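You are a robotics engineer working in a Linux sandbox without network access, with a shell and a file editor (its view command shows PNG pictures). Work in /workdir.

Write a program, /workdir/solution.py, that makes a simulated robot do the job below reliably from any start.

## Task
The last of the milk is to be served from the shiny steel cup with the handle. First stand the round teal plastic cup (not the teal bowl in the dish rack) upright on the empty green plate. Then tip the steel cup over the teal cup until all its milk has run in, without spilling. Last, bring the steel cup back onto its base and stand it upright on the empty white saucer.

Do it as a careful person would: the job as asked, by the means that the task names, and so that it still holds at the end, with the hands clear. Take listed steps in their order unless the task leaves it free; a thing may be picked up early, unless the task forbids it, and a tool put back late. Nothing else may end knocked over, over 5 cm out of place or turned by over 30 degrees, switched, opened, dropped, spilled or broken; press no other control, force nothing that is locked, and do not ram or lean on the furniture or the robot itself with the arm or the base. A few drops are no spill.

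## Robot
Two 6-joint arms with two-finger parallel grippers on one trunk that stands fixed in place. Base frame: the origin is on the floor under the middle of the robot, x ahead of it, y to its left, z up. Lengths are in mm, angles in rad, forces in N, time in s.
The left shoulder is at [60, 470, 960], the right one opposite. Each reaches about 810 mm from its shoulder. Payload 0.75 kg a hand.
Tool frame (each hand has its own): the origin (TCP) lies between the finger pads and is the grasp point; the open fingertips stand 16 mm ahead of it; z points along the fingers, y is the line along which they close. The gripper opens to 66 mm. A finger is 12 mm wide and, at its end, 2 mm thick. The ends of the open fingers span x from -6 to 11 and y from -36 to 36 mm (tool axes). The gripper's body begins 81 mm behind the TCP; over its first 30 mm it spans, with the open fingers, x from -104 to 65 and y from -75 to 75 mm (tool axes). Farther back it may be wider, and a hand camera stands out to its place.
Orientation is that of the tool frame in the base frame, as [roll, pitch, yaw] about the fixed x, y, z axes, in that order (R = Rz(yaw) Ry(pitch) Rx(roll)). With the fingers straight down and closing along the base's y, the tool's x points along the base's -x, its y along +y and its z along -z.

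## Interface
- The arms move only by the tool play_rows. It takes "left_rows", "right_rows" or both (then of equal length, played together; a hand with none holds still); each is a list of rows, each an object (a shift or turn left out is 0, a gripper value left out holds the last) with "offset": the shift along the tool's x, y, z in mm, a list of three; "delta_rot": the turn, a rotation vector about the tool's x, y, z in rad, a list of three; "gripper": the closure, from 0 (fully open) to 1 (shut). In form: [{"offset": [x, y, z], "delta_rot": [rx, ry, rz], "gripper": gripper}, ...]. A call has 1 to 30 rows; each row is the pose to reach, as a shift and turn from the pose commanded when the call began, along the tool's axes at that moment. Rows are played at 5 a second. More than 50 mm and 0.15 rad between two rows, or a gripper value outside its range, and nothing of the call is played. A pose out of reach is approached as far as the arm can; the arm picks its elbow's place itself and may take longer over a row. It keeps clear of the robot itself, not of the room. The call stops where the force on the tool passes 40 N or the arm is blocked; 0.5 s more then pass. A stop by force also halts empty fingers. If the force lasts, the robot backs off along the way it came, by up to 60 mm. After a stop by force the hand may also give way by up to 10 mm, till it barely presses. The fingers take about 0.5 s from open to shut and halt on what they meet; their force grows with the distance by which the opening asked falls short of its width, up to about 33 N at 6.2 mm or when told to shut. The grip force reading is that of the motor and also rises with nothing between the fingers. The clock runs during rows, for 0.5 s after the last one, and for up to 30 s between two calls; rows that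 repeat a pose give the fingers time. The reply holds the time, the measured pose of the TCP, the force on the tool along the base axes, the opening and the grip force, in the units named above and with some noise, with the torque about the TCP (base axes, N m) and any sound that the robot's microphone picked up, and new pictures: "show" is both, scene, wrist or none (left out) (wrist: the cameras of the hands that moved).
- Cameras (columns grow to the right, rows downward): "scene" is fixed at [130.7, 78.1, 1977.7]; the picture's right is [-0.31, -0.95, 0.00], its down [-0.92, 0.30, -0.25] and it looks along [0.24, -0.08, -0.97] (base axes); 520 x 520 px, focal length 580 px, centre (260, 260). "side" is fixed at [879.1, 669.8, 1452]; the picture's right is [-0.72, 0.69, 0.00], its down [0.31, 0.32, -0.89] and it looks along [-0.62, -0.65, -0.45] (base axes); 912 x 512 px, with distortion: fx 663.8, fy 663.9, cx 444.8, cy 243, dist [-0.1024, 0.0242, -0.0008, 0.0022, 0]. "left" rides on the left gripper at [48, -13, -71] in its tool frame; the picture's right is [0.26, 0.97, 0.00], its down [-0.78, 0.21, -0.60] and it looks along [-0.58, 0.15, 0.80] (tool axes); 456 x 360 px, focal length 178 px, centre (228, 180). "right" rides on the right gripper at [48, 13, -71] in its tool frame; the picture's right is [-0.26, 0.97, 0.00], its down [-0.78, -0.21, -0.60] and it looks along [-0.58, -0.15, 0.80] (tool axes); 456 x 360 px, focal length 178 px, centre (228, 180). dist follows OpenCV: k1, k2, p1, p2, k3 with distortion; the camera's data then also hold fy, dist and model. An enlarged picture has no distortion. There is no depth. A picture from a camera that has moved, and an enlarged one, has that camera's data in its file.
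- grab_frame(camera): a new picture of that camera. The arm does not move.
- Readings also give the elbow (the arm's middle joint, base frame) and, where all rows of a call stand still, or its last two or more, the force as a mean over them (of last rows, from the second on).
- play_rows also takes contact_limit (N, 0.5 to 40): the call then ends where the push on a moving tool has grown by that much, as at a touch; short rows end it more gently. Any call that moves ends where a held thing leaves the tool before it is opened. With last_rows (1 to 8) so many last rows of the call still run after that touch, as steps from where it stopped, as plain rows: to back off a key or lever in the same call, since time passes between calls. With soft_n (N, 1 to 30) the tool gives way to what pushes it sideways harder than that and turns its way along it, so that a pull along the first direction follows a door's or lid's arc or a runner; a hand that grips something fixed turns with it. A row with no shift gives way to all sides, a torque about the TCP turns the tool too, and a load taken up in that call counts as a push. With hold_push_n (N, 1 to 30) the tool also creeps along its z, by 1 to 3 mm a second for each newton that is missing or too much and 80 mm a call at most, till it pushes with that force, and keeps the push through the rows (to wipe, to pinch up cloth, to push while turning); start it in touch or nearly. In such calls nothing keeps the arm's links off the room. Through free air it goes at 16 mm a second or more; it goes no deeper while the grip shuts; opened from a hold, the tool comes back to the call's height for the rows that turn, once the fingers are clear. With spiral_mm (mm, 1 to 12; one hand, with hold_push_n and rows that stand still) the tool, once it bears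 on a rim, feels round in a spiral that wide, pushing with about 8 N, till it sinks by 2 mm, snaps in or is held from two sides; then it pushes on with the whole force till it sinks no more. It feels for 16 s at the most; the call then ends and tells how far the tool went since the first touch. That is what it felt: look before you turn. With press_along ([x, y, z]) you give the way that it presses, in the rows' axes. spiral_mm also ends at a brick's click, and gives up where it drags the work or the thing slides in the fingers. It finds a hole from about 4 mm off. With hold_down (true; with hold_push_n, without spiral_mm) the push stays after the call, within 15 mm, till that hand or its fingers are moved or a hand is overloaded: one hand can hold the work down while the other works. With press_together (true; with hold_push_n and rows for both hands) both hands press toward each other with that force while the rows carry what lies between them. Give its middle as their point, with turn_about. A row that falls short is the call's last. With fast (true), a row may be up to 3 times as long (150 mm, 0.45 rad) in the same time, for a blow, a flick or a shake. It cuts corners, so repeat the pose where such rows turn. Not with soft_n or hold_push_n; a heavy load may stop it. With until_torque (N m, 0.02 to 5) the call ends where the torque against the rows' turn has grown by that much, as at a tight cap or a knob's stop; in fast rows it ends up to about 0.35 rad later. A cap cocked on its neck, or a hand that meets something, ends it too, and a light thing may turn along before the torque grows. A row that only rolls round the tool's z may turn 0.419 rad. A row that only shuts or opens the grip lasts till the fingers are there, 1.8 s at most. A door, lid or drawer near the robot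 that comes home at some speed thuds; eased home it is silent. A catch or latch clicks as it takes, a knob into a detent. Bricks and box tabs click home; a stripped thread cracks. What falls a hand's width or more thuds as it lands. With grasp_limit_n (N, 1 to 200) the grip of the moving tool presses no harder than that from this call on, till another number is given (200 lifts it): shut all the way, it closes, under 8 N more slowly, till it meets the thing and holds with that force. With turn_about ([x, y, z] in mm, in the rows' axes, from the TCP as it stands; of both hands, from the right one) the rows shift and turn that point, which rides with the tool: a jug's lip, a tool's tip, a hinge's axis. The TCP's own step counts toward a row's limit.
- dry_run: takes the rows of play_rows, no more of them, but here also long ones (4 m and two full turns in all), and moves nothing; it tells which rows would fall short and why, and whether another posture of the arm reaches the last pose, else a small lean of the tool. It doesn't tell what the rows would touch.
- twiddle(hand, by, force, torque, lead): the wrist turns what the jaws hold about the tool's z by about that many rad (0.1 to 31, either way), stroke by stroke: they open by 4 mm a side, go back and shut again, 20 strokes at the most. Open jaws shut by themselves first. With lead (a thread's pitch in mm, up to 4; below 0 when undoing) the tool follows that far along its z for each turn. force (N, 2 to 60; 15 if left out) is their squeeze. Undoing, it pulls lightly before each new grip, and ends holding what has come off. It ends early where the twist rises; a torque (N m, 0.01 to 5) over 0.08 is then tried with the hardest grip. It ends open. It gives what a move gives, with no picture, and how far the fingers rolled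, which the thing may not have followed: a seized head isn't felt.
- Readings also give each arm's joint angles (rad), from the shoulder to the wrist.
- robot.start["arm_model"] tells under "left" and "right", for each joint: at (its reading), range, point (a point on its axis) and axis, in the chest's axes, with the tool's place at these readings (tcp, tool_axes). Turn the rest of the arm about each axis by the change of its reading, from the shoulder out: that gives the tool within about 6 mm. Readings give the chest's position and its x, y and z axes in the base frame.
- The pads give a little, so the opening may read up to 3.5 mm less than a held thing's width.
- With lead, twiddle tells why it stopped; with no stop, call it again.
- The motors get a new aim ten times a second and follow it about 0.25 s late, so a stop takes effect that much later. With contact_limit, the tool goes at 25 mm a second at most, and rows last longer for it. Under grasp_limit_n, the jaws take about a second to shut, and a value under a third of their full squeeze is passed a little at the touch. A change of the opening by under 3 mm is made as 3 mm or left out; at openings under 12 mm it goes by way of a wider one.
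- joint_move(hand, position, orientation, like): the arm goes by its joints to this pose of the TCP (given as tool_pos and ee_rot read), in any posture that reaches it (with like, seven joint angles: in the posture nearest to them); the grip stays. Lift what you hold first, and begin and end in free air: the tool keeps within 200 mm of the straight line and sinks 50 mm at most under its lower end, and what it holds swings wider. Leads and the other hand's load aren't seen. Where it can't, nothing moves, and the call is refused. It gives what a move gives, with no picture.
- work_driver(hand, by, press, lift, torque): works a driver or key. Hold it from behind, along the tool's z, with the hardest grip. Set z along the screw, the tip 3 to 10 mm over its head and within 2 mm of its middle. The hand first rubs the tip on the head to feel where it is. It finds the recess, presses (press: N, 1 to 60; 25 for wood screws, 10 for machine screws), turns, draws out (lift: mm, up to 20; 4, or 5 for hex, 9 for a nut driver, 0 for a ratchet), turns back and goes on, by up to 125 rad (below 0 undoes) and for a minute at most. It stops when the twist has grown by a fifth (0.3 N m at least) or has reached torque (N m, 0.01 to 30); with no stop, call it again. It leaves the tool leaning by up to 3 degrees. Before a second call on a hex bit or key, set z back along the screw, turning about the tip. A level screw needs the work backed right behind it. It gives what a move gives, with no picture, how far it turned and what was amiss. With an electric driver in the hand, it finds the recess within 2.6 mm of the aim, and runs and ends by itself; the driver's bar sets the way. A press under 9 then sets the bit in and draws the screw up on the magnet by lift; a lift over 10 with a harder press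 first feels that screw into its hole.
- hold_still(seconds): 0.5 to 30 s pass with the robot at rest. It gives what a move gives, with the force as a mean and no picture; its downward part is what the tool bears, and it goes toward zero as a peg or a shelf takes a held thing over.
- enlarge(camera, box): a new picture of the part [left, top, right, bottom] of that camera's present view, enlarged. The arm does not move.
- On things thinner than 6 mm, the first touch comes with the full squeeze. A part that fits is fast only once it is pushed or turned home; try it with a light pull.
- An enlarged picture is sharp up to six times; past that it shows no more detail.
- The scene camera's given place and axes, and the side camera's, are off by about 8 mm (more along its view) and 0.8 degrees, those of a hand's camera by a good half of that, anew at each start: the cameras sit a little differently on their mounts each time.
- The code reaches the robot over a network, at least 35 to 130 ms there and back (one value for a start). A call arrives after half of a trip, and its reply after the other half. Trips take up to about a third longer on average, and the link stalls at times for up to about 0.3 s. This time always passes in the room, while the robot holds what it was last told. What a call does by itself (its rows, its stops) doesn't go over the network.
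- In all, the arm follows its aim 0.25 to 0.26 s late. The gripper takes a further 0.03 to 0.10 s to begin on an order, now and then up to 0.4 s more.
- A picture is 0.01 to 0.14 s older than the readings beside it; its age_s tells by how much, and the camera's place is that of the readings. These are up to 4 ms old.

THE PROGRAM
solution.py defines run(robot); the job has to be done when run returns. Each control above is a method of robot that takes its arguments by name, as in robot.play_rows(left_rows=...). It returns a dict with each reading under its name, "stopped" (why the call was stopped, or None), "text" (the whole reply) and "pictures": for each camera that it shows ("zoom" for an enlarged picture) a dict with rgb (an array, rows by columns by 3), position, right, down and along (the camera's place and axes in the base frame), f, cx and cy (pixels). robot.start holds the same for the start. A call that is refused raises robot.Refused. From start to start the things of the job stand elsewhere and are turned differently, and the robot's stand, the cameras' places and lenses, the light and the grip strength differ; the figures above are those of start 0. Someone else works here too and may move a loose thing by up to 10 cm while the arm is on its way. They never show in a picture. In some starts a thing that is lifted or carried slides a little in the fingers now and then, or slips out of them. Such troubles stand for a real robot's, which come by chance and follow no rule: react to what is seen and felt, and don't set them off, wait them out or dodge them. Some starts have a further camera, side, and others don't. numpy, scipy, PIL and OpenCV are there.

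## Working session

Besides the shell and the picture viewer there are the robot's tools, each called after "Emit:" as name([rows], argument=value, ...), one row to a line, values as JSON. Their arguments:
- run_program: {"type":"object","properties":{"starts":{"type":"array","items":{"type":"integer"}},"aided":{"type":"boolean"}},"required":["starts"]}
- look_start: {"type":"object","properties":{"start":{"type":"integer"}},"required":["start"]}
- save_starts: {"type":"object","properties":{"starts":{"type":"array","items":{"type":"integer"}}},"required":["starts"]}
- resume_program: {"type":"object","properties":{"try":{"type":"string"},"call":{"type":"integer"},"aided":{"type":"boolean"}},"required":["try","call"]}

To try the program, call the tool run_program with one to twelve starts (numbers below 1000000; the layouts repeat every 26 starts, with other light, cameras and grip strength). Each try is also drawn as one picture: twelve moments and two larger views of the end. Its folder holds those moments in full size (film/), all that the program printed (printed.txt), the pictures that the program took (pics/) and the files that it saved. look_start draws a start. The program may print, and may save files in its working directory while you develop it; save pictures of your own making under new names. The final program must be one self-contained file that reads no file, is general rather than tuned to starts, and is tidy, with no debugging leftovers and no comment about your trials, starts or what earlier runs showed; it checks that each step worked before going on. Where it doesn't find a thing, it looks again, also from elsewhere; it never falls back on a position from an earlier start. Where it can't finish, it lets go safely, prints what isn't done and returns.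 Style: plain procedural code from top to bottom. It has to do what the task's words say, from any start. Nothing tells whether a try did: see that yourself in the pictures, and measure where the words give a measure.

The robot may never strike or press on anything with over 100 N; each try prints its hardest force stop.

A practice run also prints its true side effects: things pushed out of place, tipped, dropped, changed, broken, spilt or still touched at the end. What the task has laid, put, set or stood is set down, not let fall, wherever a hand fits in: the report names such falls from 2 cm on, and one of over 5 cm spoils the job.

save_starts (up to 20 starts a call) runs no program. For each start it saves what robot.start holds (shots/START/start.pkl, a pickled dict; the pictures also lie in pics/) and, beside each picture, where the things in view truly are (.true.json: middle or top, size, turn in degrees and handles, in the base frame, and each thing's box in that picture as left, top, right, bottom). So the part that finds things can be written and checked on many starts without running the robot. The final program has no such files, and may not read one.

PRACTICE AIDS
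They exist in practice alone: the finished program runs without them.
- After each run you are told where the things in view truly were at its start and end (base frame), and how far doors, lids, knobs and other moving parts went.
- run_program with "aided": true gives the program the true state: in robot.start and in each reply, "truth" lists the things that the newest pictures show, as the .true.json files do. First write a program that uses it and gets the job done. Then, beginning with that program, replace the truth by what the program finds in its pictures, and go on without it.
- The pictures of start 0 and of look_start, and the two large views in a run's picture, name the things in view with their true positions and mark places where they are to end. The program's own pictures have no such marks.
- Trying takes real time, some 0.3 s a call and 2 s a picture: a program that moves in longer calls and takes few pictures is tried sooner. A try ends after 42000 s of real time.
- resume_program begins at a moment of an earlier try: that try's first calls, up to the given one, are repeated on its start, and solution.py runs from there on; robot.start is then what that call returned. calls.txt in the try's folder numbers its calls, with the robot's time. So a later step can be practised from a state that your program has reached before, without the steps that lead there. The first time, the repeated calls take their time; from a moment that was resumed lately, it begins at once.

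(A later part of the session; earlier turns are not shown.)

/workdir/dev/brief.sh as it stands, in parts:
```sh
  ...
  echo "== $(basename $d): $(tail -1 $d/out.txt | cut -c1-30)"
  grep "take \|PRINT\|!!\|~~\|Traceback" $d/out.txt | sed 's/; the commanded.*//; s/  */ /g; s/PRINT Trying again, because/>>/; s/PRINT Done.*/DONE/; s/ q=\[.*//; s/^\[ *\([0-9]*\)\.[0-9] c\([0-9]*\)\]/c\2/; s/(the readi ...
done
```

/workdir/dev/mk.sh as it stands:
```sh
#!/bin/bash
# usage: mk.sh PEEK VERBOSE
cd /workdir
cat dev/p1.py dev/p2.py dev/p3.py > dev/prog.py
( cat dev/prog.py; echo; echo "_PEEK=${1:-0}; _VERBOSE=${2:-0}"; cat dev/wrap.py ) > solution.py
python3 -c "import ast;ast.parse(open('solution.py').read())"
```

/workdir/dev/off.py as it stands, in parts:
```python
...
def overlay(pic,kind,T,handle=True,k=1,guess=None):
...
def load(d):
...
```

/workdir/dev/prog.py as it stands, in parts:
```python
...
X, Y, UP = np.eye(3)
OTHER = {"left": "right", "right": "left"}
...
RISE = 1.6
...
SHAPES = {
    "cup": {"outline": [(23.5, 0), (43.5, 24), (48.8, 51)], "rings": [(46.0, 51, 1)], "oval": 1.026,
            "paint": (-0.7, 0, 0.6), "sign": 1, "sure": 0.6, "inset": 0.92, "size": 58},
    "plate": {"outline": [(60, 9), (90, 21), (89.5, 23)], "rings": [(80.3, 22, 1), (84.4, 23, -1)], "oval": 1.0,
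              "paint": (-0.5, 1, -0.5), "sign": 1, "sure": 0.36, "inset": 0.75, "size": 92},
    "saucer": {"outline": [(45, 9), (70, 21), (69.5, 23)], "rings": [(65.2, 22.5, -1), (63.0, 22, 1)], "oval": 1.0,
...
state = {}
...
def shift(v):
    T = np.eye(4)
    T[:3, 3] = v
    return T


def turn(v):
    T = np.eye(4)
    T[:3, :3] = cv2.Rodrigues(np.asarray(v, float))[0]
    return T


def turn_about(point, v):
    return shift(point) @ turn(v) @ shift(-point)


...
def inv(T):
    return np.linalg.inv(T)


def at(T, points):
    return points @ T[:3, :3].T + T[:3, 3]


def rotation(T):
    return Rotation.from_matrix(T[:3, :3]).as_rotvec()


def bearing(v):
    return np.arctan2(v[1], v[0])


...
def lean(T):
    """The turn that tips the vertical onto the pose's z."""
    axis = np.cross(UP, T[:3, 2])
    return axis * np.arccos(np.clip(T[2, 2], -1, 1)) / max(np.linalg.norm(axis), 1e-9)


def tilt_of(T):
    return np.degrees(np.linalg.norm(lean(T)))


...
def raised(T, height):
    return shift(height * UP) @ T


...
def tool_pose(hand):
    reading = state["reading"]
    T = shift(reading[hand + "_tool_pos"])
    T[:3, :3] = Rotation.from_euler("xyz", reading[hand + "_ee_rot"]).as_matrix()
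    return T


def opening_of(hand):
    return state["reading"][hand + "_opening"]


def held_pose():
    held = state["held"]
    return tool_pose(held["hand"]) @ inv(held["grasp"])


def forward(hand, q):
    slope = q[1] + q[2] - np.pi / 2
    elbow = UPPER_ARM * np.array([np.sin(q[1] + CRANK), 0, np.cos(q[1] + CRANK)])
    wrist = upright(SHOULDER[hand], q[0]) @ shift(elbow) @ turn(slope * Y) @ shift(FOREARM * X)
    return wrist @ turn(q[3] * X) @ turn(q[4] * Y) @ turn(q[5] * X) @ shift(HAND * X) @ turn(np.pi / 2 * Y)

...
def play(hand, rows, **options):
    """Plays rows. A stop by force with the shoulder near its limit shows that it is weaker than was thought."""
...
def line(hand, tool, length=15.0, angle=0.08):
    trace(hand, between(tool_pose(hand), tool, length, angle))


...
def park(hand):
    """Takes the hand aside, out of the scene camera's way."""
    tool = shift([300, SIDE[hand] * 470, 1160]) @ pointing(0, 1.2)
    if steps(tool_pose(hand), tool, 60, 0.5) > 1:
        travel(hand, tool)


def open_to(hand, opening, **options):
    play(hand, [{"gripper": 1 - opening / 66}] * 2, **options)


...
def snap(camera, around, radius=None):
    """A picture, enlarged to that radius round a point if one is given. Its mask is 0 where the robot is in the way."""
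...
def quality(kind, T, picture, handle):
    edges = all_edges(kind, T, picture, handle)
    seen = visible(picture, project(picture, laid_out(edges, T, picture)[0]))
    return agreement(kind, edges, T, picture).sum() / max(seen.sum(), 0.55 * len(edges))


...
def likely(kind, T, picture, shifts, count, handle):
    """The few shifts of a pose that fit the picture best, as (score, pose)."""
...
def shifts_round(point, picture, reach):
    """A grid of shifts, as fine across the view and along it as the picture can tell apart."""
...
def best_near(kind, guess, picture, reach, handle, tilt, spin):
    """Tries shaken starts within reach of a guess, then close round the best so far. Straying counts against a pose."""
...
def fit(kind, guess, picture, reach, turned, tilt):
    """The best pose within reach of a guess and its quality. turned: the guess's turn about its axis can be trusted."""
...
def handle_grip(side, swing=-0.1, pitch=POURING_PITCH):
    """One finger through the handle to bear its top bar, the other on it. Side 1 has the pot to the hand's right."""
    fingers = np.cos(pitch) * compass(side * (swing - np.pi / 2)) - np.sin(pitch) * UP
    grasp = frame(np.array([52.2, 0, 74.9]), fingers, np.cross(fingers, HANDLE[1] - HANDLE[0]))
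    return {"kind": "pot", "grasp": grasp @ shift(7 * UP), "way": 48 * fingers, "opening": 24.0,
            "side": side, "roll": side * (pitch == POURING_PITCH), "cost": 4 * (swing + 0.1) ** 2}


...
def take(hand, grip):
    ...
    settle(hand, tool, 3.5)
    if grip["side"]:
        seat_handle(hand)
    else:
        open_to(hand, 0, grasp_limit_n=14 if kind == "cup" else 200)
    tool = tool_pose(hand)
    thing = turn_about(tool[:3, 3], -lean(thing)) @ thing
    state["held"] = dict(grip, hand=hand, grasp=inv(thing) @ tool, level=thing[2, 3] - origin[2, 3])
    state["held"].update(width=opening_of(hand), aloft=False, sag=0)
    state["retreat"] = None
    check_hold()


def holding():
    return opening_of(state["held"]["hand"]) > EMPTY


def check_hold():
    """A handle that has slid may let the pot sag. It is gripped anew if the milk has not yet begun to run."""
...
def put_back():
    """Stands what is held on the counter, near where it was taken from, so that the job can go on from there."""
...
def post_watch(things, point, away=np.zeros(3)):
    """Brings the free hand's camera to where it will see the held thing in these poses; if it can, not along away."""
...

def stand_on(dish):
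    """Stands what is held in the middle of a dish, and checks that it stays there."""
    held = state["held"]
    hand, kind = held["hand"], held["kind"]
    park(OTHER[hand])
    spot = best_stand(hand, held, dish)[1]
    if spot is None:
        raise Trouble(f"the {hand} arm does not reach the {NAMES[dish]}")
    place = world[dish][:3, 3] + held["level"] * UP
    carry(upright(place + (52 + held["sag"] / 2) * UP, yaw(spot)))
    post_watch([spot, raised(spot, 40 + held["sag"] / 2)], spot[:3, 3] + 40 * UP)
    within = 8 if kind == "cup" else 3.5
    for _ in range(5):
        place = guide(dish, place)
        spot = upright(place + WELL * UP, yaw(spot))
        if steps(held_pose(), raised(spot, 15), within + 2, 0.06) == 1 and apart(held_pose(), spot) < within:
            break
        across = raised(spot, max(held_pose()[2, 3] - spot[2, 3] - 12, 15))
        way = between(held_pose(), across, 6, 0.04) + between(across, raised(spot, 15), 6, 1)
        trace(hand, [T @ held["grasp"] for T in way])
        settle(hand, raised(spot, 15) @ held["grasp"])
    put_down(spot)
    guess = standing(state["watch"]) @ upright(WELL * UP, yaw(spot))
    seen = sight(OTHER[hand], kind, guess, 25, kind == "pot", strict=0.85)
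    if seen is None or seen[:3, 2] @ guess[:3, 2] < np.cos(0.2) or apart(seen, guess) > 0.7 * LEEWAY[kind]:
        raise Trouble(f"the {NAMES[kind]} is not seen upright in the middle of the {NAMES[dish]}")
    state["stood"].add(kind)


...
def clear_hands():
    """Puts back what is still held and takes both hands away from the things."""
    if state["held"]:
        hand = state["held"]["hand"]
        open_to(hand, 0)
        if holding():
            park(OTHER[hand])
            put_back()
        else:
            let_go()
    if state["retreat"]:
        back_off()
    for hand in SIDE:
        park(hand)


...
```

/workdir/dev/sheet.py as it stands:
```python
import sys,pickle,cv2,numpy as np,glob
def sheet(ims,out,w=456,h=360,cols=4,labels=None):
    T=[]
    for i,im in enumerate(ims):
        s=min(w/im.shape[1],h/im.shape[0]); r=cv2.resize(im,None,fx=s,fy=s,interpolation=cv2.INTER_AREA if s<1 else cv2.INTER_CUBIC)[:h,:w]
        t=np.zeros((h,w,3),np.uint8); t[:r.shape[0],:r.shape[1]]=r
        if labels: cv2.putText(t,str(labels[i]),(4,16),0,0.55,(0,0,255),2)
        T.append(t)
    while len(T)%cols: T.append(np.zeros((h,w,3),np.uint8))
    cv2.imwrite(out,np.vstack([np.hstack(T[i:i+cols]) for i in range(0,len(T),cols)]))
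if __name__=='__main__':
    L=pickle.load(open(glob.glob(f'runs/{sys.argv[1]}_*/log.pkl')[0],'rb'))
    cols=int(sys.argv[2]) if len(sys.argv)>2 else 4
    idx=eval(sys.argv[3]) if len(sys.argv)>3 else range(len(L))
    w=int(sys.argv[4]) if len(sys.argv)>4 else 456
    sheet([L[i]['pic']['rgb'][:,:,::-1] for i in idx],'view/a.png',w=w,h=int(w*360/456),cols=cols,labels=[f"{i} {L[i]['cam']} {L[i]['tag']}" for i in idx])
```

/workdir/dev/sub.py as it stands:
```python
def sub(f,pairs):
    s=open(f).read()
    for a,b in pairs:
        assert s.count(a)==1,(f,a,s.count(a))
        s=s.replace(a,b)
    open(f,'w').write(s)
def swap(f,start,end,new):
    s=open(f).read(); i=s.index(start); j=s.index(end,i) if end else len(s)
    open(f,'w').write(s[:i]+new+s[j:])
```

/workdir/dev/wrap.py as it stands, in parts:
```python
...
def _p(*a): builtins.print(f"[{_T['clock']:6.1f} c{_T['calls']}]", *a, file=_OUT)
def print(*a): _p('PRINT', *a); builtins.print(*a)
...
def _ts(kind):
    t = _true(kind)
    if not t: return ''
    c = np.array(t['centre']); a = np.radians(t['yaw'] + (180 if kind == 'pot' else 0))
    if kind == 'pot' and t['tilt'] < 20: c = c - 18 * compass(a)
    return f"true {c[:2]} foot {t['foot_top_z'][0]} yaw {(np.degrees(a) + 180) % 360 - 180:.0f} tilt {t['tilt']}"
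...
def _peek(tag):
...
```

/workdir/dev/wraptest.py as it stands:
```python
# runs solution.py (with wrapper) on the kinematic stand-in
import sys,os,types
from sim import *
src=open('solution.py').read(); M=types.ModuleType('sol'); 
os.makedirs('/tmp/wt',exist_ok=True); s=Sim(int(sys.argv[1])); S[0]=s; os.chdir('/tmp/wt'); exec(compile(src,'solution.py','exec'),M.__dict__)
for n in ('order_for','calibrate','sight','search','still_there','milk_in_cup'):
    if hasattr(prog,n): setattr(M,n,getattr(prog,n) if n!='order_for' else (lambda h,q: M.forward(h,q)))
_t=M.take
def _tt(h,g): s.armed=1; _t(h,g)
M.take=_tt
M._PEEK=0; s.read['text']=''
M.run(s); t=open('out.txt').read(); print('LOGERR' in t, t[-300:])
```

View /workdir/view/a.png

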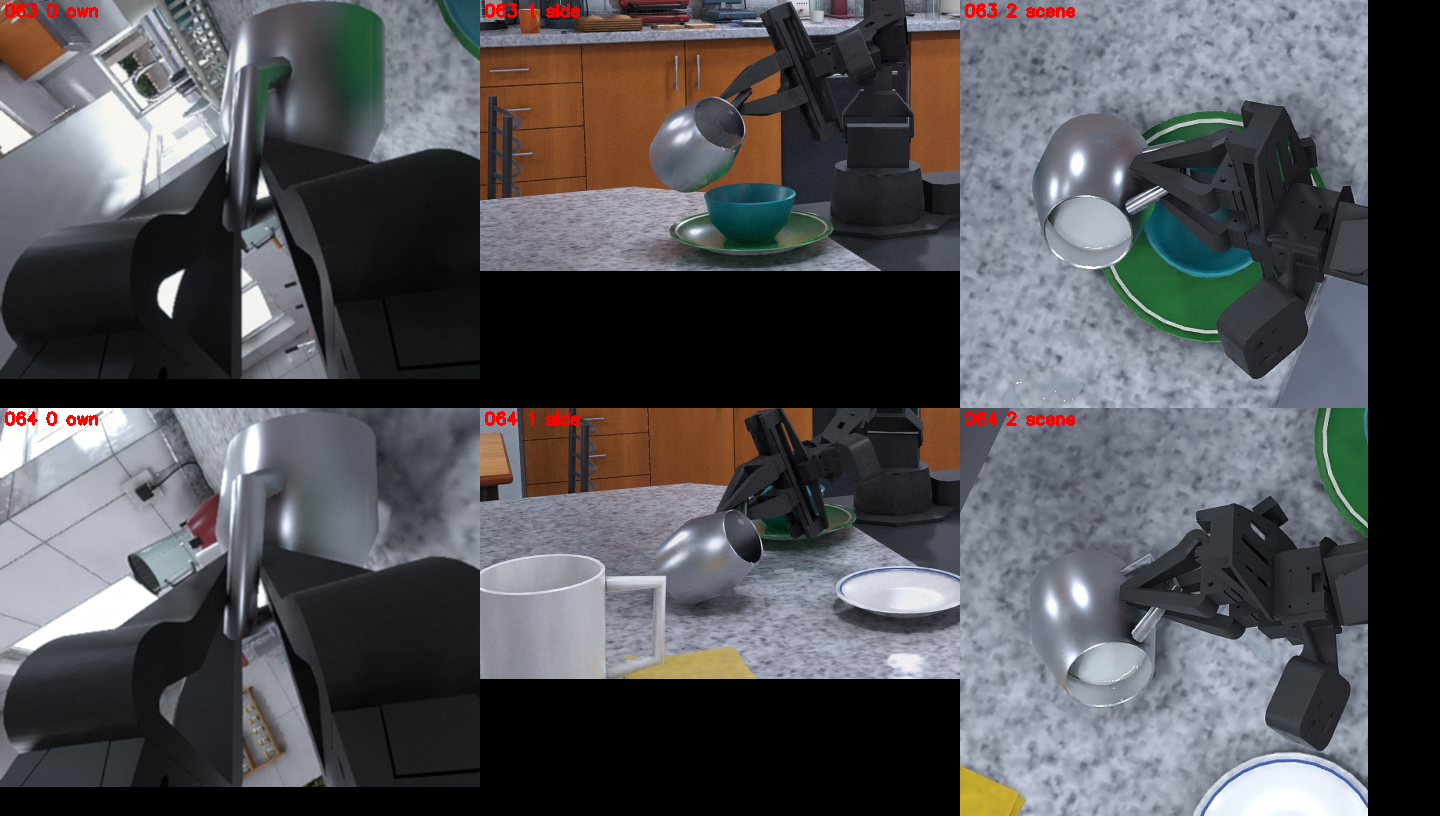

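```bash
cd /workdir; ls -t dev/x/*.py | head -8; cat $(ls -t dev/x/x*.py | head -2); cat dev/off.py | head -50; tail -n +41 dev/x/head.py; ls -d runs/05[0-9]* | sed 's/runs.//' | tr '\n' ' '
```

```text
dev/x/vv.py
dev/x/look.py
dev/x/watch.py
dev/x/x21.py
dev/x/x20.py
dev/x/x19.py
dev/x/x18.py
dev/x/x17.py

def run(robot):
    state.update(robot=robot, reading=robot.start, held=None); hand = 'right'
    state["drift"] = {h: np.array([0., 1, 0, 0, 0, 0]) for h in SIDE}
    r = robot.start; P(r['text'][:900])
    P(np.degrees(inverse(hand, tool_pose(hand))))
    for k in range(3):
        r = state['reading'] = robot.play_rows(right_rows=[{'gripper': 0}] * 2)
        P(r['stopped'], r['right_tool_pos'], r['right_ft_force'], r['right_moment'], r['right_opening'], np.degrees(inverse(hand, tool_pose(hand))))
    print(open('out.txt').read())

def run(robot):
    state.update(robot=robot, reading=robot.start, held=None); hand = 'left'
    state["drift"] = {h: np.array([0., 1, 0, 0, 0, 0]) for h in SIDE}
    rep(hand, 'start'); P(np.degrees(inverse(hand, tool_pose(hand))), tool_pose(hand)[:3, :3].round(2).tolist())
    for cam in ('side', 'scene'):
        try:
            p = robot.grab_frame(camera=cam)['pictures'][cam]; p = dict(p, f=p.get('f', p.get('fx')))
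            c = tool_pose(hand)[:3, 3]; uv = project(p, c); r = 130 * pixels_per_mm(p, c)
            pic = robot.enlarge(camera=cam, box=[int(uv[0] - r), int(uv[1] - r), int(uv[0] + r), int(uv[1] + r)])['pictures']['zoom']
            _L.append(dict(pic=pic, tag=cam, truth={'tilt': 0}))
        except Exception as e: P(cam, e)
    try:
        for k in range(5):
            line(hand, shift(-4 * UP) @ tool_pose(hand), 4); rep(hand, f'd{k}')
    except Trouble as t: P(t)
    dump(); print(open('out.txt').read())
import sys,json,pickle,time
sys.path.insert(0,'dev')
import numpy as np
import prog as P
from prog import *
TN={'cup':'plastic cup','plate':'bread plate','saucer':'saucer','pot':'milk pot'}
def true_pose(kind,things):
    t=[t for t in things if t['name']==TN[kind]]
    if not t: return None
    t=t[0]
    if kind=='pot':
        a=np.radians(t['yaw']+180); c=np.array(t['centre'])-18*compass(a)
    else: a=np.radians(t['yaw']); c=np.array(t['centre'],float)
    c[2]=t['foot_top_z'][0]
    return upright(c,a)
def things_of(i):
    out={}
    import glob
    for f in sorted(glob.glob(f'shots/{i}/pics/*.true.json')):
        for t in json.load(open(f))['things']: out.setdefault(t['name'],t)
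    return list(out.values())
def fake(hand,tool):
    state['reading'][hand+'_tool_pos']=tool[:3,3].copy()
    state['reading'][hand+'_ee_rot']=Rotation.from_matrix(tool[:3,:3]).as_euler('xyz')
def setup(i):
    s=pickle.load(open(f'shots/{i}/start.pkl','rb'))
    state.update(reading=dict(s),held=None,poured=False,turns=0,missed=[],failed=[],fresh=None,strength=STRENGTH,drift={h:np.zeros(6) for h in SIDE})
    state['lens']={h:moved_camera(s['pictures'][h],inv(tool_pose(h))) for h in SIDE}; state['lens']['scene']=s['pictures']['scene']
    th=things_of(i); world.clear()
    for k in TN: world[k]=true_pose(k,th)
    return s,th
def parked():
    for h in SIDE: fake(h,shift([300,SIDE[h]*470,1160])@pointing(0,1.2))
class Fake:
    def __init__(s,start): s.start=start
    def grab_frame(s,camera): return {'pictures':{camera:dict(s.start['pictures'][camera])}}
    def enlarge(s,camera,box):
        p=s.start['pictures'][camera]; H,W=p['rgb'].shape[:2]; l,t,r,b=box
        k=min(W/(r-l),H/(b-t),6); cx,cy=(l+r)/2,(t+b)/2
        M=np.array([[k,0,W/2-k*cx],[0,k,H/2-k*cy]])
        return {'pictures':{'zoom':dict(p,rgb=cv2.warpAffine(p['rgb'],M,(W,H),flags=cv2.INTER_CUBIC),f=p['f']*k,cx=W/2+k*(p['cx']-cx),cy=H/2+k*(p['cy']-cy))}}
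def overlay(pic,kind,T,handle=True,k=1,guess=None):
    im=cv2.resize(pic['rgb'][:,:,::-1],None,fx=k,fy=k,interpolation=cv2.INTER_CUBIC)
    if 'mask' in pic:
        m=cv2.resize(pic['mask'].astype(np.float32),None,fx=k,fy=k)<0.5; im[m]=im[m]*0.6+np.array([60,0,60])
    for TT,col in ((guess,(255,128,0)),(T,(0,0,255))):
        if TT is None: continue
        e=all_edges(kind,TT,pic,handle); U=project(pic,laid_out(e,TT,pic)[0])
        for u in ((U+0.5)*k-0.5)[::(1 if TT is T else 3)]:
            if np.all(np.abs(u)<9999): cv2.circle(im,(int(u[0]*16),int(u[1]*16)),14,col,-1,cv2.LINE_AA,4)
    grasp = frame(np.array([72.4, 0, height]), fingers, np.cross(HANDLE[1] - HANDLE[2], fingers))
    return {"kind": "pot", "grasp": grasp @ shift([-1.8, 0, -zb]), "way": (41 - zb) * fingers, "opening": 20.0, "side": side, "cost": 4 * (swing + 0.1) ** 2}
def top_grip(side, swing, pitch, zb, flip, x=54.0):
    fingers = np.cos(pitch) * compass(side * (swing - np.pi / 2)) - np.sin(pitch) * UP
    along = unit(HANDLE[1] - HANDLE[0]); p = HANDLE[0] + along * (x - 31) / along[0]
    grasp = frame(p, fingers, flip * np.cross(along, fingers))
    return {"kind": "pot", "grasp": grasp @ shift([-1.8, 0, -zb]), "way": (41 - zb) * fingers, "opening": 22.0, "side": side, "cost": 4 * (swing + 0.1) ** 2}
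def side_pic(tag):
    cam = 'side'
    try:
        if 'side' not in state: state['side'] = state['robot'].grab_frame(camera='side')['pictures']['side']
    except Exception: return
    p = state['side']; p = dict(p, f=p.get('f', p.get('fx')))
    c = held_pose()[:3, 3] + 40 * UP + 30 * held_pose()[:3, 0]; uv = project(p, c); r = 95 * pixels_per_mm(p, c)
    box = [int(uv[0] - r), int(uv[1] - r), int(uv[0] + r), int(uv[1] + r)]
    pic = state['robot'].enlarge(camera='side', box=box)['pictures']['zoom']; w = pic['rgb'].shape[1]
    pic['rgb'] = pic['rgb'][:, w // 2 - 320: w // 2 + 320]
    _L.append(dict(pic=pic, tag='side ' + tag, truth={'tilt': 0}))
ON_PADS = 0
def take2(hand, grip, final):
    """looks as for grip, goes in as for final"""
    kind, origin = 'pot', world['pot']
    overlook([hand], middle(kind, origin), 250)
    seen = closer_look(hand, kind, origin, 45, False)
    seen = upright(seen[:3, 3], yaw(seen))
    look, ready, _ = approach(grip, np.eye(4))
    travel(hand, seen @ look)
    seen = home_in(hand, kind, seen, look, 32, (11, 11, 14))
    open_to(hand, final["opening"])
    line(hand, seen @ ready, 10)
    seen = home_in(hand, kind, seen, ready, 12, (2.5, 2.5, 3.5, 5))
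    tool = seen @ final["grasp"]; back = -seen[:3, :3] @ final["way"]
    line(hand, shift(back) @ tool, 5, 0.06); settle(hand, shift(back) @ tool, 2)
    line(hand, shift(0.4 * back) @ tool, 6); line(hand, tool, 4); settle(hand, tool, 2)
    rep(hand, 'in')
    open_to(hand, 0, grasp_limit_n=200)
    tool = tool_pose(hand); thing = turn_about(tool[:3, 3], -lean(seen)) @ seen
    state["held"] = dict(final, hand=hand, grasp=inv(thing) @ tool, level=thing[2, 3] - origin[2, 3], width=opening_of(hand), aloft=False, sag=0)
def watch(h, n, dt=0.5):
    for k in range(n):
        state['reading'] = state['robot'].hold_still(seconds=dt); rep(h, f'  w{k}')
def hook(side, swing, pitch, zb, x=52.0, out=1):
    g = max((top_grip(side, swing, pitch, zb, f, x) for f in (1, -1)), key=lambda g: out * g['grasp'][0, 0])
    return dict(g, opening=26.0)
def bar_of(t):
    a = np.radians(t['yaw'] + 180); return np.array(t['centre']) + 54 * compass(a)
def full(h, tag, seen=None):
    r = state['robot'].grab_frame(camera=h); t = tr(r)
    _L.append(dict(pic=r['pictures'][h], tag=tag, truth=t, tool=tool_pose(h), opening=opening_of(h), seen=seen)); return t
def come_in(pitch, swing=0.0, x=50.0):
    price, h, grip = ways_to_take(pouring_grips())[0]; side = grip['side']
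    kind, origin = 'pot', world['pot']
    g = hook(side, swing, pitch, 3, x)
    P(h, side, np.degrees(inverse(h, origin @ g['grasp'])), clearance(h, origin @ g['grasp'], ('pot', 'handle')))
    overlook([h], middle(kind, origin), 250); full(h, 'over')
    seen = closer_look(h, kind, origin, 45, False)
    seen = upright(seen[:3, 3], yaw(seen))
    look, ready, _ = approach(g, np.eye(4))
    _L.append(dict(seen=seen, lens=dict(state['lens'][h], rgb=None), tag='meta', pic=dict(rgb=np.zeros((36, 45, 3), np.uint8)), grip=g, hand=h))
    travel(h, seen @ look)
    seen = home_in(h, kind, seen, look, 32, (11, 11, 14)); keep(h, 'look', seen)
    open_to(h, 26)
    line(h, seen @ ready, 10)
    seen = home_in(h, kind, seen, ready, 12, (2.5, 2.5, 3.5, 5)); keep(h, 'ready', seen)
    return h, side, seen, g
def keep(h, tag, seen):
    pic = portrait(h, 'pot', seen, 12, None)
    _L.append(dict(pic={k: v for k, v in pic.items() if isinstance(k, str)}, tag=tag, tool=tool_pose(h), opening=opening_of(h), seen=seen))
def depth_of(h, seen, x=50.0): return at(inv(tool_pose(h)) @ seen, np.array([x, 0, 75.2]))
def hold(h, g, seen):
    tool = tool_pose(h); thing = turn_about(tool[:3, 3], -lean(seen)) @ seen
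    state["held"] = dict(g, hand=h, grasp=inv(thing) @ tool, level=thing[2, 3] - world['pot'][2, 3], width=opening_of(h), aloft=False, sag=0)
BOX = (60, 40, 396, 305)
def gauge(h, want):
    for _ in range(4):
        open_to(h, 0, grasp_limit_n=10); o = opening_of(h); open_to(h, 20)
        P('   gauge', o)
        if 2 < o < 8.0: break
        line(h, tool_pose(h) @ shift(9 * UP), 3)
    depth = 3 - (7.3 - o) / 0.18
    tool = tool_pose(h) @ shift((depth - want) * UP); line(h, tool, 3); settle(h, tool, 1.2)
    open_to(h, 0, grasp_limit_n=200)
050_start66 051_start104 051_start107 051_start109 051_start112 051_start114 051_start115 051_start123 051_start124 051_start125 051_start126 051_start128 051_start129 052_start129 053_start129 054_start131 054_start134 054_start136 054_start137 054_start139 054_start142 054_start143 054_start145 054_start149 054_start152 054_start154 054_start155 055_start155 056_start155 057_start142 058_start155 059_start142 059_start152 059_start155 059_start158 059_start161 059_start164 059_start170 059_start172 059_start173 059_start174 059_start177 059_start179 
```

```bash
cd /workdir; export OMP_NUM_THREADS=1 PYTHONPATH=$PYTHONPATH:dev; cat > dev/h1.py <<'E'
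from off import *
from sheet import sheet
np.set_printoptions(precision=2, suppress=True)
def leaning(picture, point, step=15, keep=8):
    shifts, found = shifts_round(point, picture, 75), []
    for x in np.radians(np.arange(-75, 76, step)):
        for y in np.radians(np.arange(-75, 76, step)):
            if np.hypot(x, y) < 1.4:
                found += likely('pot', shift(point) @ turn([x, y, 0]) @ shift(-42 * UP), picture, shifts, 1, False)
    fits = []
    for s, T in sorted(found, key=lambda f: -f[0])[:keep]:
        T = best_near('pot', T, picture, 8, False, 0.2, 0.01)
        fits.append((quality('pot', T, picture, False), s, T))
    return sorted(fits, key=lambda f: -f[0])
if __name__ == '__main__':
    ims = []
    for r in ('063', '064'):
        L = pickle.load(open(f'runs/{r}_start52020/x.pkl', 'rb'))
        for e in L[1:]:
            pic = dict(e['pic'], mask=np.ones(e['pic']['rgb'].shape[:2], np.float32)); tool = e['tool']
            t = time.time(); fits = leaning(pic, tool[:3, 3] - 30 * UP)
            print(r, e['tag'], f'{time.time() - t:.1f}s', [(round(q, 2), round(float(s), 2), round(tilt_of(T))) for q, s, T in fits])
            T = fits[0][2]; p = at(inv(T), tool[:3, 3]); T = T @ turn(bearing(p) * UP)
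            print('  axis', T[:3, 2], 'grasp', (inv(T) @ tool)[:3].round(2).tolist())
            ims.append(overlay(pic, 'pot', T))
    print(handle_grip(-1)['grasp'].round(2))
    sheet(ims, 'view/a.png', w=420, h=360, cols=4, labels=['']*4)
E
python3 dev/h1.py
```

```text
063 side 4.0s [(np.float64(0.77), 0.67, 75), (np.float64(0.74), 0.56, 67), (np.float64(0.73), 0.58, 66), (np.float64(0.72), 0.52, 69), (np.float64(0.71), 0.53, 76), (np.float64(0.7), 0.64, 66), (np.float64(0.7), 0.48, 65), (np.float64(0.45), 0.53, 53)]
  axis [-0.67 -0.69  0.26] grasp [[-0.62, -0.68, -0.39, 24.97], [-0.44, 0.71, -0.55, 0.0], [0.65, -0.17, -0.74, 80.7]]
063 scene 5.2s [(np.float64(0.49), 0.43, 38), (np.float64(0.46), 0.44, 51), (np.float64(0.46), 0.43, 64), (np.float64(0.46), 0.44, 65), (np.float64(0.45), 0.43, 45), (np.float64(0.45), 0.45, 55), (np.float64(0.44), 0.45, 38), (np.float64(0.38), 0.43, 66)]
  axis [0.11 0.61 0.78] grasp [[0.26, -0.5, 0.83, 31.7], [-0.59, 0.6, 0.54, 0.0], [-0.77, -0.63, -0.14, 75.28]]
064 side 4.0s [(np.float64(0.57), 0.43, 60), (np.float64(0.51), 0.45, 56), (np.float64(0.47), 0.43, 74), (np.float64(0.47), 0.45, 56), (np.float64(0.46), 0.49, 72), (np.float64(0.45), 0.44, 19), (np.float64(0.43), 0.43, 38), (np.float64(0.42), 0.43, 74)]
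  axis [-0.62  0.61  0.5 ] grasp [[0.11, -0.95, 0.31, 35.12], [-0.47, 0.22, 0.85, 0.0], [-0.87, -0.23, -0.42, 85.52]]
064 scene 5.0s [(np.float64(0.44), 0.37, 72), (np.float64(0.35), 0.35, 42), (np.float64(0.34), 0.32, 72), (np.float64(0.34), 0.33, 74), (np.float64(0.33), 0.33, 82), (np.float64(0.31), 0.35, 56), (np.float64(0.29), 0.37, 79), (np.float64(0.28), 0.35, 78)]
  axis [-0.95 -0.01  0.31] grasp [[0.34, -0.92, -0.2, 57.8], [-0.85, -0.39, 0.36, 0.0], [-0.41, 0.05, -0.91, -34.15]]
[[ 0.99 -0.14 -0.09 51.54]
 [ 0.04 -0.33  0.94  6.59]
 [-0.16 -0.93 -0.32 72.63]
 [ 0.    0.    0.    1.  ]]
```

View /workdir/view/a.png

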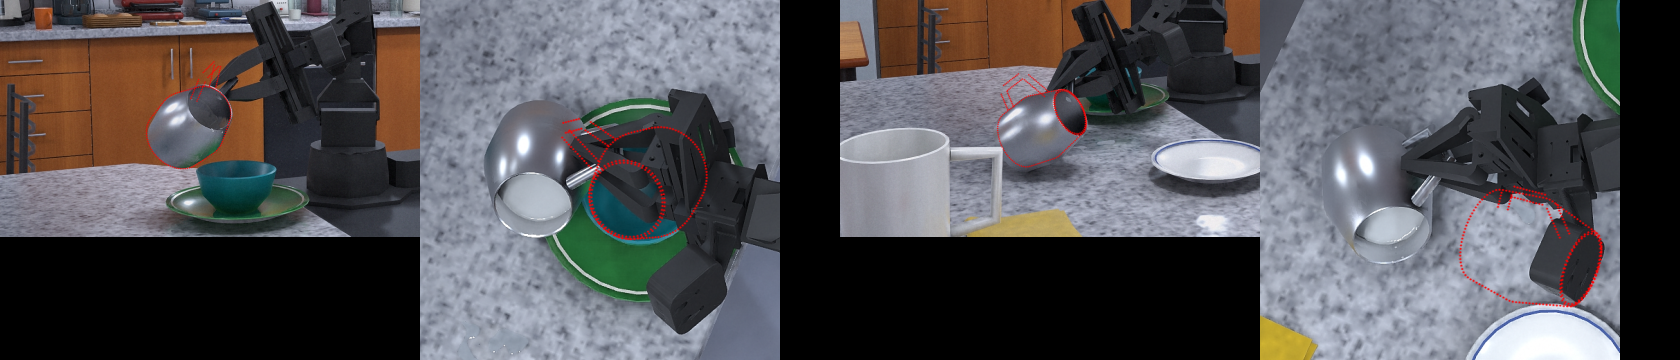

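```bash
cd /workdir; export OMP_NUM_THREADS=1 PYTHONPATH=$PYTHONPATH:dev; cat > dev/u2.py <<'E'
from sub import sub
sub('dev/p3.py', [
('''    state["held"].update(width=opening_of(hand), aloft=False, sag=0)
''', '''    state["held"].update(width=opening_of(hand), aloft=False, sag=0, righted=False)
'''),
('''def stand_on(dish):
''', '''def right_pot():
    """A pot that has slid swings about the finger. The free hand's camera sees how far, and the hand turns it back."""
    held = state["held"]
    hand, eye = held["hand"], OTHER[held["hand"]]
    held["righted"] = True
    post_watch([held_pose()], tool_pose(hand)[:3, 3] - 35 * UP)
    for _ in range(3):
        thing, tool = held_pose(), tool_pose(hand)
        guesses = [turn_about(tool[:3, 3], swing * thing[:3, 1]) @ thing for swing in np.radians(range(-75, 46, 15))]
        picture = snap(eye, tool[:3, 3] - (20 + held["level"]) * UP, 150)
        fits = [fit("pot", raised(guess, -held["level"]), picture, 50, True, 0.2) for guess in guesses]
        score, seen = max(fits, key=lambda f: f[0])
        if score < 0.85 * SHAPES["pot"]["sure"]:
            return
        thing = turn_about(tool[:3, 3], rotation(seen @ inv(thing))) @ thing
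        held["grasp"] = inv(thing) @ tool
        if tilt_of(thing) < 15:
            return
        line(hand, raised(turn_about(tool[:3, 3], -lean(thing)) @ tool, 8), RISE, 0.04)


def stand_on(dish):
'''),
('''    if state["held"]:
        hand = state["held"]["hand"]
        open_to(hand, 0)
        if holding():
            park(OTHER[hand])
            put_back()
''', '''    held = state["held"]
    if held:
        open_to(held["hand"], 0)
        if holding():
            if held["side"] and held["sag"] and held["aloft"] and not held["righted"]:
                right_pot()
            park(OTHER[held["hand"]])
            put_back()
'''),
])
E
python3 dev/u2.py; cat > dev/x/induce.py <<'E'

# ======================= practice-only test hook: loosen the grip once full, once empty =======================
_I = {'full': 0, 'empty': 0}
_follow = trace
def trace(hand, tools):
    _follow(hand, tools)
    h = state['held']
    if not (h and h['side'] and h['aloft'] and sys._getframe(1).f_code.co_name == 'carry'): return
    names = [f.name for f in traceback.extract_stack()]
    key = 'full' if 'pour' in names else 'empty' if 'stand_on' in names else None
    if key is None or _I[key] or key not in _WHEN: return
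    _I[key] = 1
    seed = int(abs(state['robot'].start['left_tool_pos'][0] * 10 + state['robot'].start['right_tool_pos'][1] * 70)) + (key == 'empty')
    gap, n = _KINDS[seed % len(_KINDS)]
    play(hand, [{'gripper': 1 - gap / 66}] * n + [{'gripper': 1.0}] * 4)
    _p(f'   !! INDUCED {key} {gap} {n} width {h["width"]} -> {opening_of(hand)}'); _force_peek('induced'); check_hold()
def _force_peek(tag):
    global _PEEK
    old, _PEEK = _PEEK, 1; _peek(tag); _PEEK = old
_rp = right_pot
def right_pot():
    _p('right_pot'); _rp(); _force_peek('righted'); _p('   !! RIGHTED', _ts('pot').split('yaw')[-1], 'believed %.0f' % tilt_of(held_pose()), opening_of(state['held']['hand']))
_lg = let_go
def let_go():
    sag = state['held']['sag']
    if sag: _force_peek('before letgo'); a = _ts('pot').split('yaw')[-1]
    _lg()
    if sag: _force_peek('after letgo'); _p('   !! LETGO', a, '->', _ts('pot').split('yaw')[-1])
_WHEN = ('full', 'empty'); _KINDS = [(21, 4), (16, 4), (21, 3), (13, 5)]
E
dev/mk.sh 0 0; python3 dev/wraptest.py 3 2>&1 | tail -3; cat dev/x/induce.py >> solution.py; awk 'length>120' dev/prog.py | wc -l
```

```text
[   0.0 c106] PRINT Done: the milk is in the teal cup on the green plate, and the steel cup stands on the saucer.
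[   0.0 c106] end; pictures 0

0
```

Emit:
run_program(starts=[173,174,179,170], aided=true)

```text
start 173: the program ran to its end; ended at 419 s after 232 calls; force stops 0; side effects: milk pot tipped; saucer plate was pushed out of place; milk pot is still touched; picture: runs/065_start173/film.png
truly, at the start (base frame, mm): plastic cup middle [614.0, -181.0, 925.0], turned -131.0 degrees; bread plate middle [346.0, -210.0, 911.0], turned 61.0 degrees; milk pot middle [592.0, -13.0, 942.0], turned -6.0 degrees; saucer middle [320.0, 173.0, 911.0], turned -90.0 degrees; pestle middle [620.0, 580.0, 970.0], turned -90.0 degrees; strawberry middle [625.0, 414.0, 917.0], turned -91.0 degrees; fruit dish middle [640.0, 410.0, 921.0], turned -90.0 degrees; wiping cloth middle [564.0, 250.0, 901.0], its own corners [[516.0, 351.0, 901.0], [514.0, 153.0, 901.0], [519.0, 150.0, 903.0], [517.0, 349.0, 904.0]], 53% lying open
truly, at the end (base frame, mm): plastic cup middle [348.0, -202.0, 934.0], turned -114.0 degrees; bread plate middle [346.0, -210.0, 911.0], turned 61.0 degrees; milk pot middle [250.0, 163.0, 965.0], turned -58.0 degrees; saucer middle [318.0, 166.0, 922.0], turned -102.0 degrees; wiping cloth middle [564.0, 250.0, 901.0], its own corners [[516.0, 351.0, 901.0], [514.0, 153.0, 901.0], [519.0, 150.0, 903.0], [517.0, 349.0, 904.0]], 53% lying open; pestle middle [620.0, 580.0, 970.0], turned -90.0 degrees; strawberry middle [625.0, 414.0, 917.0], turned -91.0 degrees; milk jug middle [657.0, 240.0, 960.0], turned 0.0 degrees; fruit dish middle [640.0, 410.0, 921.0], turned -90.0 degrees; strawberry middle [657.0, 410.0, 920.0], turned -90.0 degrees
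truly, parts that move: cutlery unit top drawer slides from 0 (shut) to 576 (open) mm: 0 at the start, 0 to 0 on the way, 0 at the end
Trying again, because the steel cup has slid in the fingers
Trying again, because the steel cup is not seen in the hand
Trying again, because the right arm does not reach
Trying again, because there is no clear way for the steel cup
Trying again, because there is no clear way for the steel cup
Trying again, because there is no clear way for the steel cup
Trying again, because there is no clear way for the steel cup
Trying again, because there is no clear way for the steel cup
Trying again, because there is no clear way for the steel cup
Trying again, because there is no clear way for the steel cup
Trying again, because there is no clear way for the steel cup
Trying again, because there is no clear way for the steel cup
Trying again, because there is no clear way for the steel cup
Trying again, because there is no clear way for the steel cup
Trying again, because there is no clear way for the steel cup
Trying again, because there is no clear way for the steel cup
Trying again, because there is no clear way for the steel cup
Trying again, because there is no clear way for the steel cup
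Trying again, because there is no clear way for the steel cup
The hands are not yet clear, because there is no clear way for the steel cup
The hands are not yet clear, because there is no clear way for the steel cup
The hands are not yet clear, because the right arm does not reach
The hands are not yet clear, because the right arm does not reach
Not done: the steel cup does not stand on the saucer

start 174: the program ran to its end; ended at 695 s after 509 calls; force stops 0; side effects: saucer plate was pushed out of place; picture: runs/065_start174/film.png
truly, at the start (base frame, mm): plastic cup middle [597.0, -234.0, 925.0], turned -13.0 degrees; bread plate middle [371.0, -68.0, 911.0], turned -12.0 degrees; milk pot middle [607.0, 130.0, 942.0], turned 41.0 degrees; saucer middle [368.0, 294.0, 911.0], turned 12.0 degrees; wiping cloth middle [564.0, 350.0, 901.0], its own corners [[516.0, 451.0, 901.0], [514.0, 253.0, 901.0], [519.0, 250.0, 903.0], [517.0, 449.0, 904.0]], 53% lying open; strawberry middle [625.0, 514.0, 917.0], turned -91.0 degrees; fruit dish middle [640.0, 510.0, 921.0], turned -90.0 degrees; strawberry middle [657.0, 510.0, 920.0], turned -90.0 degrees; pestle middle [620.0, 680.0, 970.0], turned -90.0 degrees; milk jug middle [657.0, 340.0, 960.0], turned 0.0 degrees
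truly, at the end (base frame, mm): plastic cup middle [376.0, -69.0, 934.0], turned 17.0 degrees; bread plate middle [371.0, -68.0, 911.0], turned -12.0 degrees; milk pot middle [356.0, 281.0, 951.0], turned -24.0 degrees; saucer middle [369.0, 277.0, 911.0], turned -29.0 degrees; wiping cloth middle [564.0, 350.0, 901.0], its own corners [[516.0, 451.0, 901.0], [514.0, 253.0, 901.0], [519.0, 250.0, 903.0], [517.0, 449.0, 904.0]], 53% lying open; strawberry middle [625.0, 514.0, 917.0], turned -91.0 degrees; fruit dish middle [640.0, 510.0, 921.0], turned -90.0 degrees; strawberry middle [657.0, 510.0, 920.0], turned -90.0 degrees; pestle middle [620.0, 680.0, 970.0], turned -90.0 degrees; milk jug middle [657.0, 340.0, 960.0], turned 0.0 degrees
truly, parts that move: blender dial turns from 0 (shut) to 120 (open) degrees: 0 at the start, 0 to 0 on the way, 0 at the end; cutlery unit top drawer slides from 0 (shut) to 576 (open) mm: 0 at the start, 0 to 0 on the way, 0 at the end
Trying again, because the steel cup has slid in the fingers
Trying again, because the steel cup is not seen in the hand
Trying again, because the steel cup still hangs on the finger
Trying again, because the steel cup still hangs on the finger
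Trying again, because the steel cup still hangs on the finger
Trying again, because the steel cup still hangs on the finger
Done: the milk is in the teal cup on the green plate, and the steel cup stands on the saucer.

start 179: the program ran to its end; ended at 225 s after 119 calls; force stops 0; side effects: spilled 5 ml or g; milk pot is still touched; something was spilt; picture: runs/065_start179/film.png
truly, at the start (base frame, mm): plastic cup middle [607.0, -231.0, 925.0], turned -178.0 degrees; bread plate middle [398.0, -133.0, 911.0], turned -3.0 degrees; milk pot middle [587.0, 43.0, 942.0], turned -1.0 degrees; saucer middle [356.0, 215.0, 911.0], turned 172.0 degrees
truly, at the end (base frame, mm): plastic cup middle [427.0, -163.0, 938.0], turned -120.0 degrees; bread plate middle [398.0, -133.0, 911.0], turned -3.0 degrees; milk pot middle [426.0, -87.0, 1040.0], turned 3.0 degrees; saucer middle [356.0, 215.0, 911.0], turned 172.0 degrees
Trying again, because the steel cup has slid in the fingers
Trying again, because the left arm does not reach
Trying again, because there is no clear way for the steel cup
Trying again, because there is no clear way for the steel cup
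Trying again, because there is no clear way for the steel cup
Trying again, because there is no clear way for the steel cup
Trying again, because there is no clear way for the steel cup
Trying again, because there is no clear way for the steel cup
Trying again, because there is no clear way for the steel cup
Trying again, because there is no clear way for the steel cup
Trying again, because there is no clear way for the steel cup
Trying again, because there is no clear way for the steel cup
Trying again, because there is no clear way for the steel cup
Trying again, because there is no clear way for the steel cup
Trying again, because there is no clear way for the steel cup
Trying again, because there is no clear way for the steel cup
Trying again, because there is no clear way for the steel cup
Trying again, because there is no clear way for the steel cup
Trying again, because there is no clear way for the steel cup
The hands are not yet clear, because there is no clear way for the steel cup
The hands are not yet clear, because there is no clear way for the steel cup
The hands are not yet clear, because the left arm does not reach
The hands are not yet clear, because the left arm does not reach
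Not done: the milk is not poured; the steel cup does not stand on the saucer

start 170: the program ran to its end; ended at 205 s after 116 calls; force stops 0; side effects: milk pot tipped; spilled 8 ml or g; milk pot is still touched; something was spilt; picture: runs/065_start170/film.png
truly, at the start (base frame, mm): plastic cup middle [536.0, -124.0, 925.0], turned 157.0 degrees; bread plate middle [351.0, -10.0, 911.0], turned -84.0 degrees; milk pot middle [546.0, 83.0, 942.0], turned -113.0 degrees; saucer middle [341.0, 324.0, 911.0], turned 177.0 degrees; wiping cloth middle [564.0, 450.0, 901.0], its own corners [[516.0, 551.0, 901.0], [514.0, 353.0, 901.0], [519.0, 350.0, 903.0], [517.0, 549.0, 904.0]], 53% lying open; milk jug middle [657.0, 440.0, 960.0], turned 0.0 degrees; strawberry middle [625.0, 614.0, 917.0], turned -91.0 degrees; fruit dish middle [640.0, 610.0, 921.0], turned -90.0 degrees
truly, at the end (base frame, mm): plastic cup middle [351.0, -7.0, 934.0], turned -165.0 degrees; bread plate middle [351.0, -10.0, 911.0], turned -84.0 degrees; milk pot middle [442.0, 80.0, 1025.0], turned -85.0 degrees; saucer middle [341.0, 324.0, 911.0], turned 177.0 degrees; wiping cloth middle [564.0, 450.0, 901.0], its own corners [[516.0, 551.0, 901.0], [514.0, 353.0, 901.0], [519.0, 350.0, 903.0], [517.0, 549.0, 904.0]], 53% lying open
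Trying again, because the steel cup has slid in the fingers
Trying again, because the left arm does not reach
Trying again, because there is no clear way for the steel cup
Trying again, because there is no clear way for the steel cup
Trying again, because there is no clear way for the steel cup
Trying again, because there is no clear way for the steel cup
Trying again, because there is no clear way for the steel cup
Trying again, because there is no clear way for the steel cup
Trying again, because there is no clear way for the steel cup
Trying again, because there is no clear way for the steel cup
Trying again, because there is no clear way for the steel cup
Trying again, because there is no clear way for the steel cup
Trying again, because there is no clear way for the steel cup
Trying again, because there is no clear way for the steel cup
Trying again, because there is no clear way for the steel cup
Trying again, because there is no clear way for the steel cup
Trying again, because there is no clear way for the steel cup
Trying again, because there is no clear way for the steel cup
Trying again, because there is no clear way for the steel cup
The hands are not yet clear, because there is no clear way for the steel cup
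The hands are not yet clear, because there is no clear way for the steel cup
The hands are not yet clear, because the left arm does not reach
The hands are not yet clear, because the left arm does not reach
Not done: the milk is not poured; the steel cup does not stand on the saucer
```

```bash
cd /workdir; export OMP_NUM_THREADS=1 PYTHONPATH=$PYTHONPATH:dev; for s in 173 174 179 170; do echo "== $s"; grep "take \|INDUCED\|RIGHTED\|LETGO\|peek induced" runs/065_start$s/out.txt | sed 's/  */ /g; s/| held.*//' | cut -c1-120 | head -14; done; grep "right_pot" runs/065_start179/out.txt | cut -c1-150 | head -12
```

```text
== 173
[ 20.6 c20] take right cup side=0 q=[ 30.3 35.9 60. 2.2 65.6 -44.1]
[ 87.1 c61] take right pot side=1 q=[ 33.8 38.9 74.3 90.8 32.9 -26.1]
[ 139.9 c89] !! INDUCED full 16 4 width 5.4 -> 7.3
[ 139.9 c90] #23 peek induced true [ 378. -127.] foot 962.0 yaw -144 tilt 42 
[ 158.9 c97] !! RIGHTED -138 tilt 12 believed 14 6.8
[ 218.3 c141] !! LETGO -148 tilt 0 -> -148 tilt 0
[ 222.1 c146] take right pot side=1 q=[ 23.2 53.7 46.3 72.9 75.2 -20.8]
[ 331.1 c204] !! INDUCED empty 21 3 width 5.1 -> 9.2
[ 331.1 c205] #67 peek induced true [257. -1.] foot 923.0 yaw 136 tilt 83 
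== 174
[ 32.2 c27] take right cup side=0 q=[ 30.3 34.9 61.9 -6.8 65.9 -15.6]
[ 101.8 c79] take left pot side=-1 q=[ -26.9 31.2 88.5 -109.1 25.4 37.1]
[ 144.7 c103] !! INDUCED full 16 4 width 5.3 -> 13.4
[ 144.7 c104] #30 peek induced true [428. -7.] foot 942.0 yaw 174 tilt 32 
[ 160.2 c110] !! RIGHTED 177 tilt 5 believed 8 13.4
[ 216.7 c153] !! LETGO 179 tilt 4 -> -180 tilt 0
[ 234.0 c167] take left pot side=-1 q=[-18.3 41.2 70. -81.5 54.2 25.4]
[ 328.6 c220] !! INDUCED empty 21 3 width 5.0 -> 6.2
[ 328.6 c221] #78 peek induced true [306. 161.] foot 933.0 yaw 150 tilt 85 
[ 358.7 c233] !! RIGHTED 142 tilt 15 believed 13 6.2
[ 599.7 c446] !! LETGO 129 tilt 10 -> 130 tilt 0
[ 616.1 c455] take left pot side=1 q=[-46. 45.2 62.6 78.3 58.6 -24.9]
== 179
[ 19.7 c20] take right cup side=0 q=[ 30.2 32.4 66. -7.2 64.2 -14.2]
[ 84.4 c63] take left pot side=-1 q=[-30. 39.2 73.9 -85.6 45.5 26.4]
[ 137.2 c92] !! INDUCED full 21 4 width 5.6 -> 7.3
[ 137.2 c93] #23 peek induced true [373. -95.] foot 944.0 yaw 149 tilt 84 
== 170
[ 19.1 c20] take right cup side=0 q=[ 41. 32.3 66.2 -3.3 63.1 -26.9]
[ 84.8 c62] take left pot side=1 q=[-41. 26.9 96. 124.7 22.1 -50.5]
[ 137.6 c92] !! INDUCED full 21 4 width 5.4 -> 9.1
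[ 137.6 c93] #23 peek induced true [444. 78.] foot 949.0 yaw 96 tilt 84 
[ 138.3 c94] right_pot
[ 143.6 c96]   #24 right_pot right pot 0.59 [ 346.7 -114.6  949.6] yaw -172 lean [-13.2  77.4] moved [  9.4 -32.2 -44.7] true [374. -96.] foot 948.0 y
[ 143.6 c96]   #25 right_pot right pot 0.46 [ 337.3 -113.6  952.8] yaw 176 lean [ 2.4 67.2] moved [-20.9 -31.3 -30.4] true [374. -96.] foot 948.0 yaw 
[ 143.6 c96]   #26 right_pot right pot 0.43 [ 398.6 -106.7  909.6] yaw -173 lean [-14.9  53.9] moved [ 17.3 -24.4 -68.2] true [374. -96.] foot 948.0 y
[ 143.6 c96]   #27 right_pot right pot 0.37 [401.8 -32.5 944.3] yaw 174 lean [10.6 25.2] moved [ -3.1  49.8 -34.3] true [374. -96.] foot 948.0 yaw 149
[ 143.6 c96]   #28 right_pot right pot 0.25 [406.2 -94.5 945.1] yaw 179 lean [-0.8 15.4] moved [-21.3 -12.2 -40.5] true [374. -96.] foot 948.0 yaw 149
[ 143.6 c96]   #29 right_pot right pot 0.31 [447.  -29.3 965. ] yaw 179 lean [6.1 5.5] moved [ -0.5  53.  -33. ] true [374. -96.] foot 948.0 yaw 149 t
[ 143.6 c96]   #30 right_pot right pot 0.31 [470.8 -27.8 989.3] yaw 179 lean [  8.9 -15.2] moved [  7.1  54.4 -26.1] true [374. -96.] foot 948.0 yaw 1
[ 143.6 c96]   #31 right_pot right pot 0.24 [491.9 -82.7 988.8] yaw 179 lean [  8.3 -29.9] moved [ 17.   -0.5 -47.5] true [374. -96.] foot 948.0 yaw 1
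[ 143.6 c96]   #32 right_pot right pot 0.35 [ 426.1  -43.9 1072.5] yaw -177 lean [  4.8 -51.2] moved [-54.1  38.3  13.2] true [374. -96.] foot 948.0 y
[ 157.9 c99]   #33 right_pot right pot 0.33 [ 363.2  -80.  1037.8] yaw 173 lean [ 6.9 76.8] moved [28.9 10.2 26. ] true [445.  -86.1] foot 999.0 yaw -
[ 157.9 c99]   #34 right_pot right pot 0.27 [ 401.9 -117.  1004.8] yaw -171 lean [-8.1 58.3] moved [ 47.5 -29.5   4.9] true [445.  -86.1] foot 999.0 y
```

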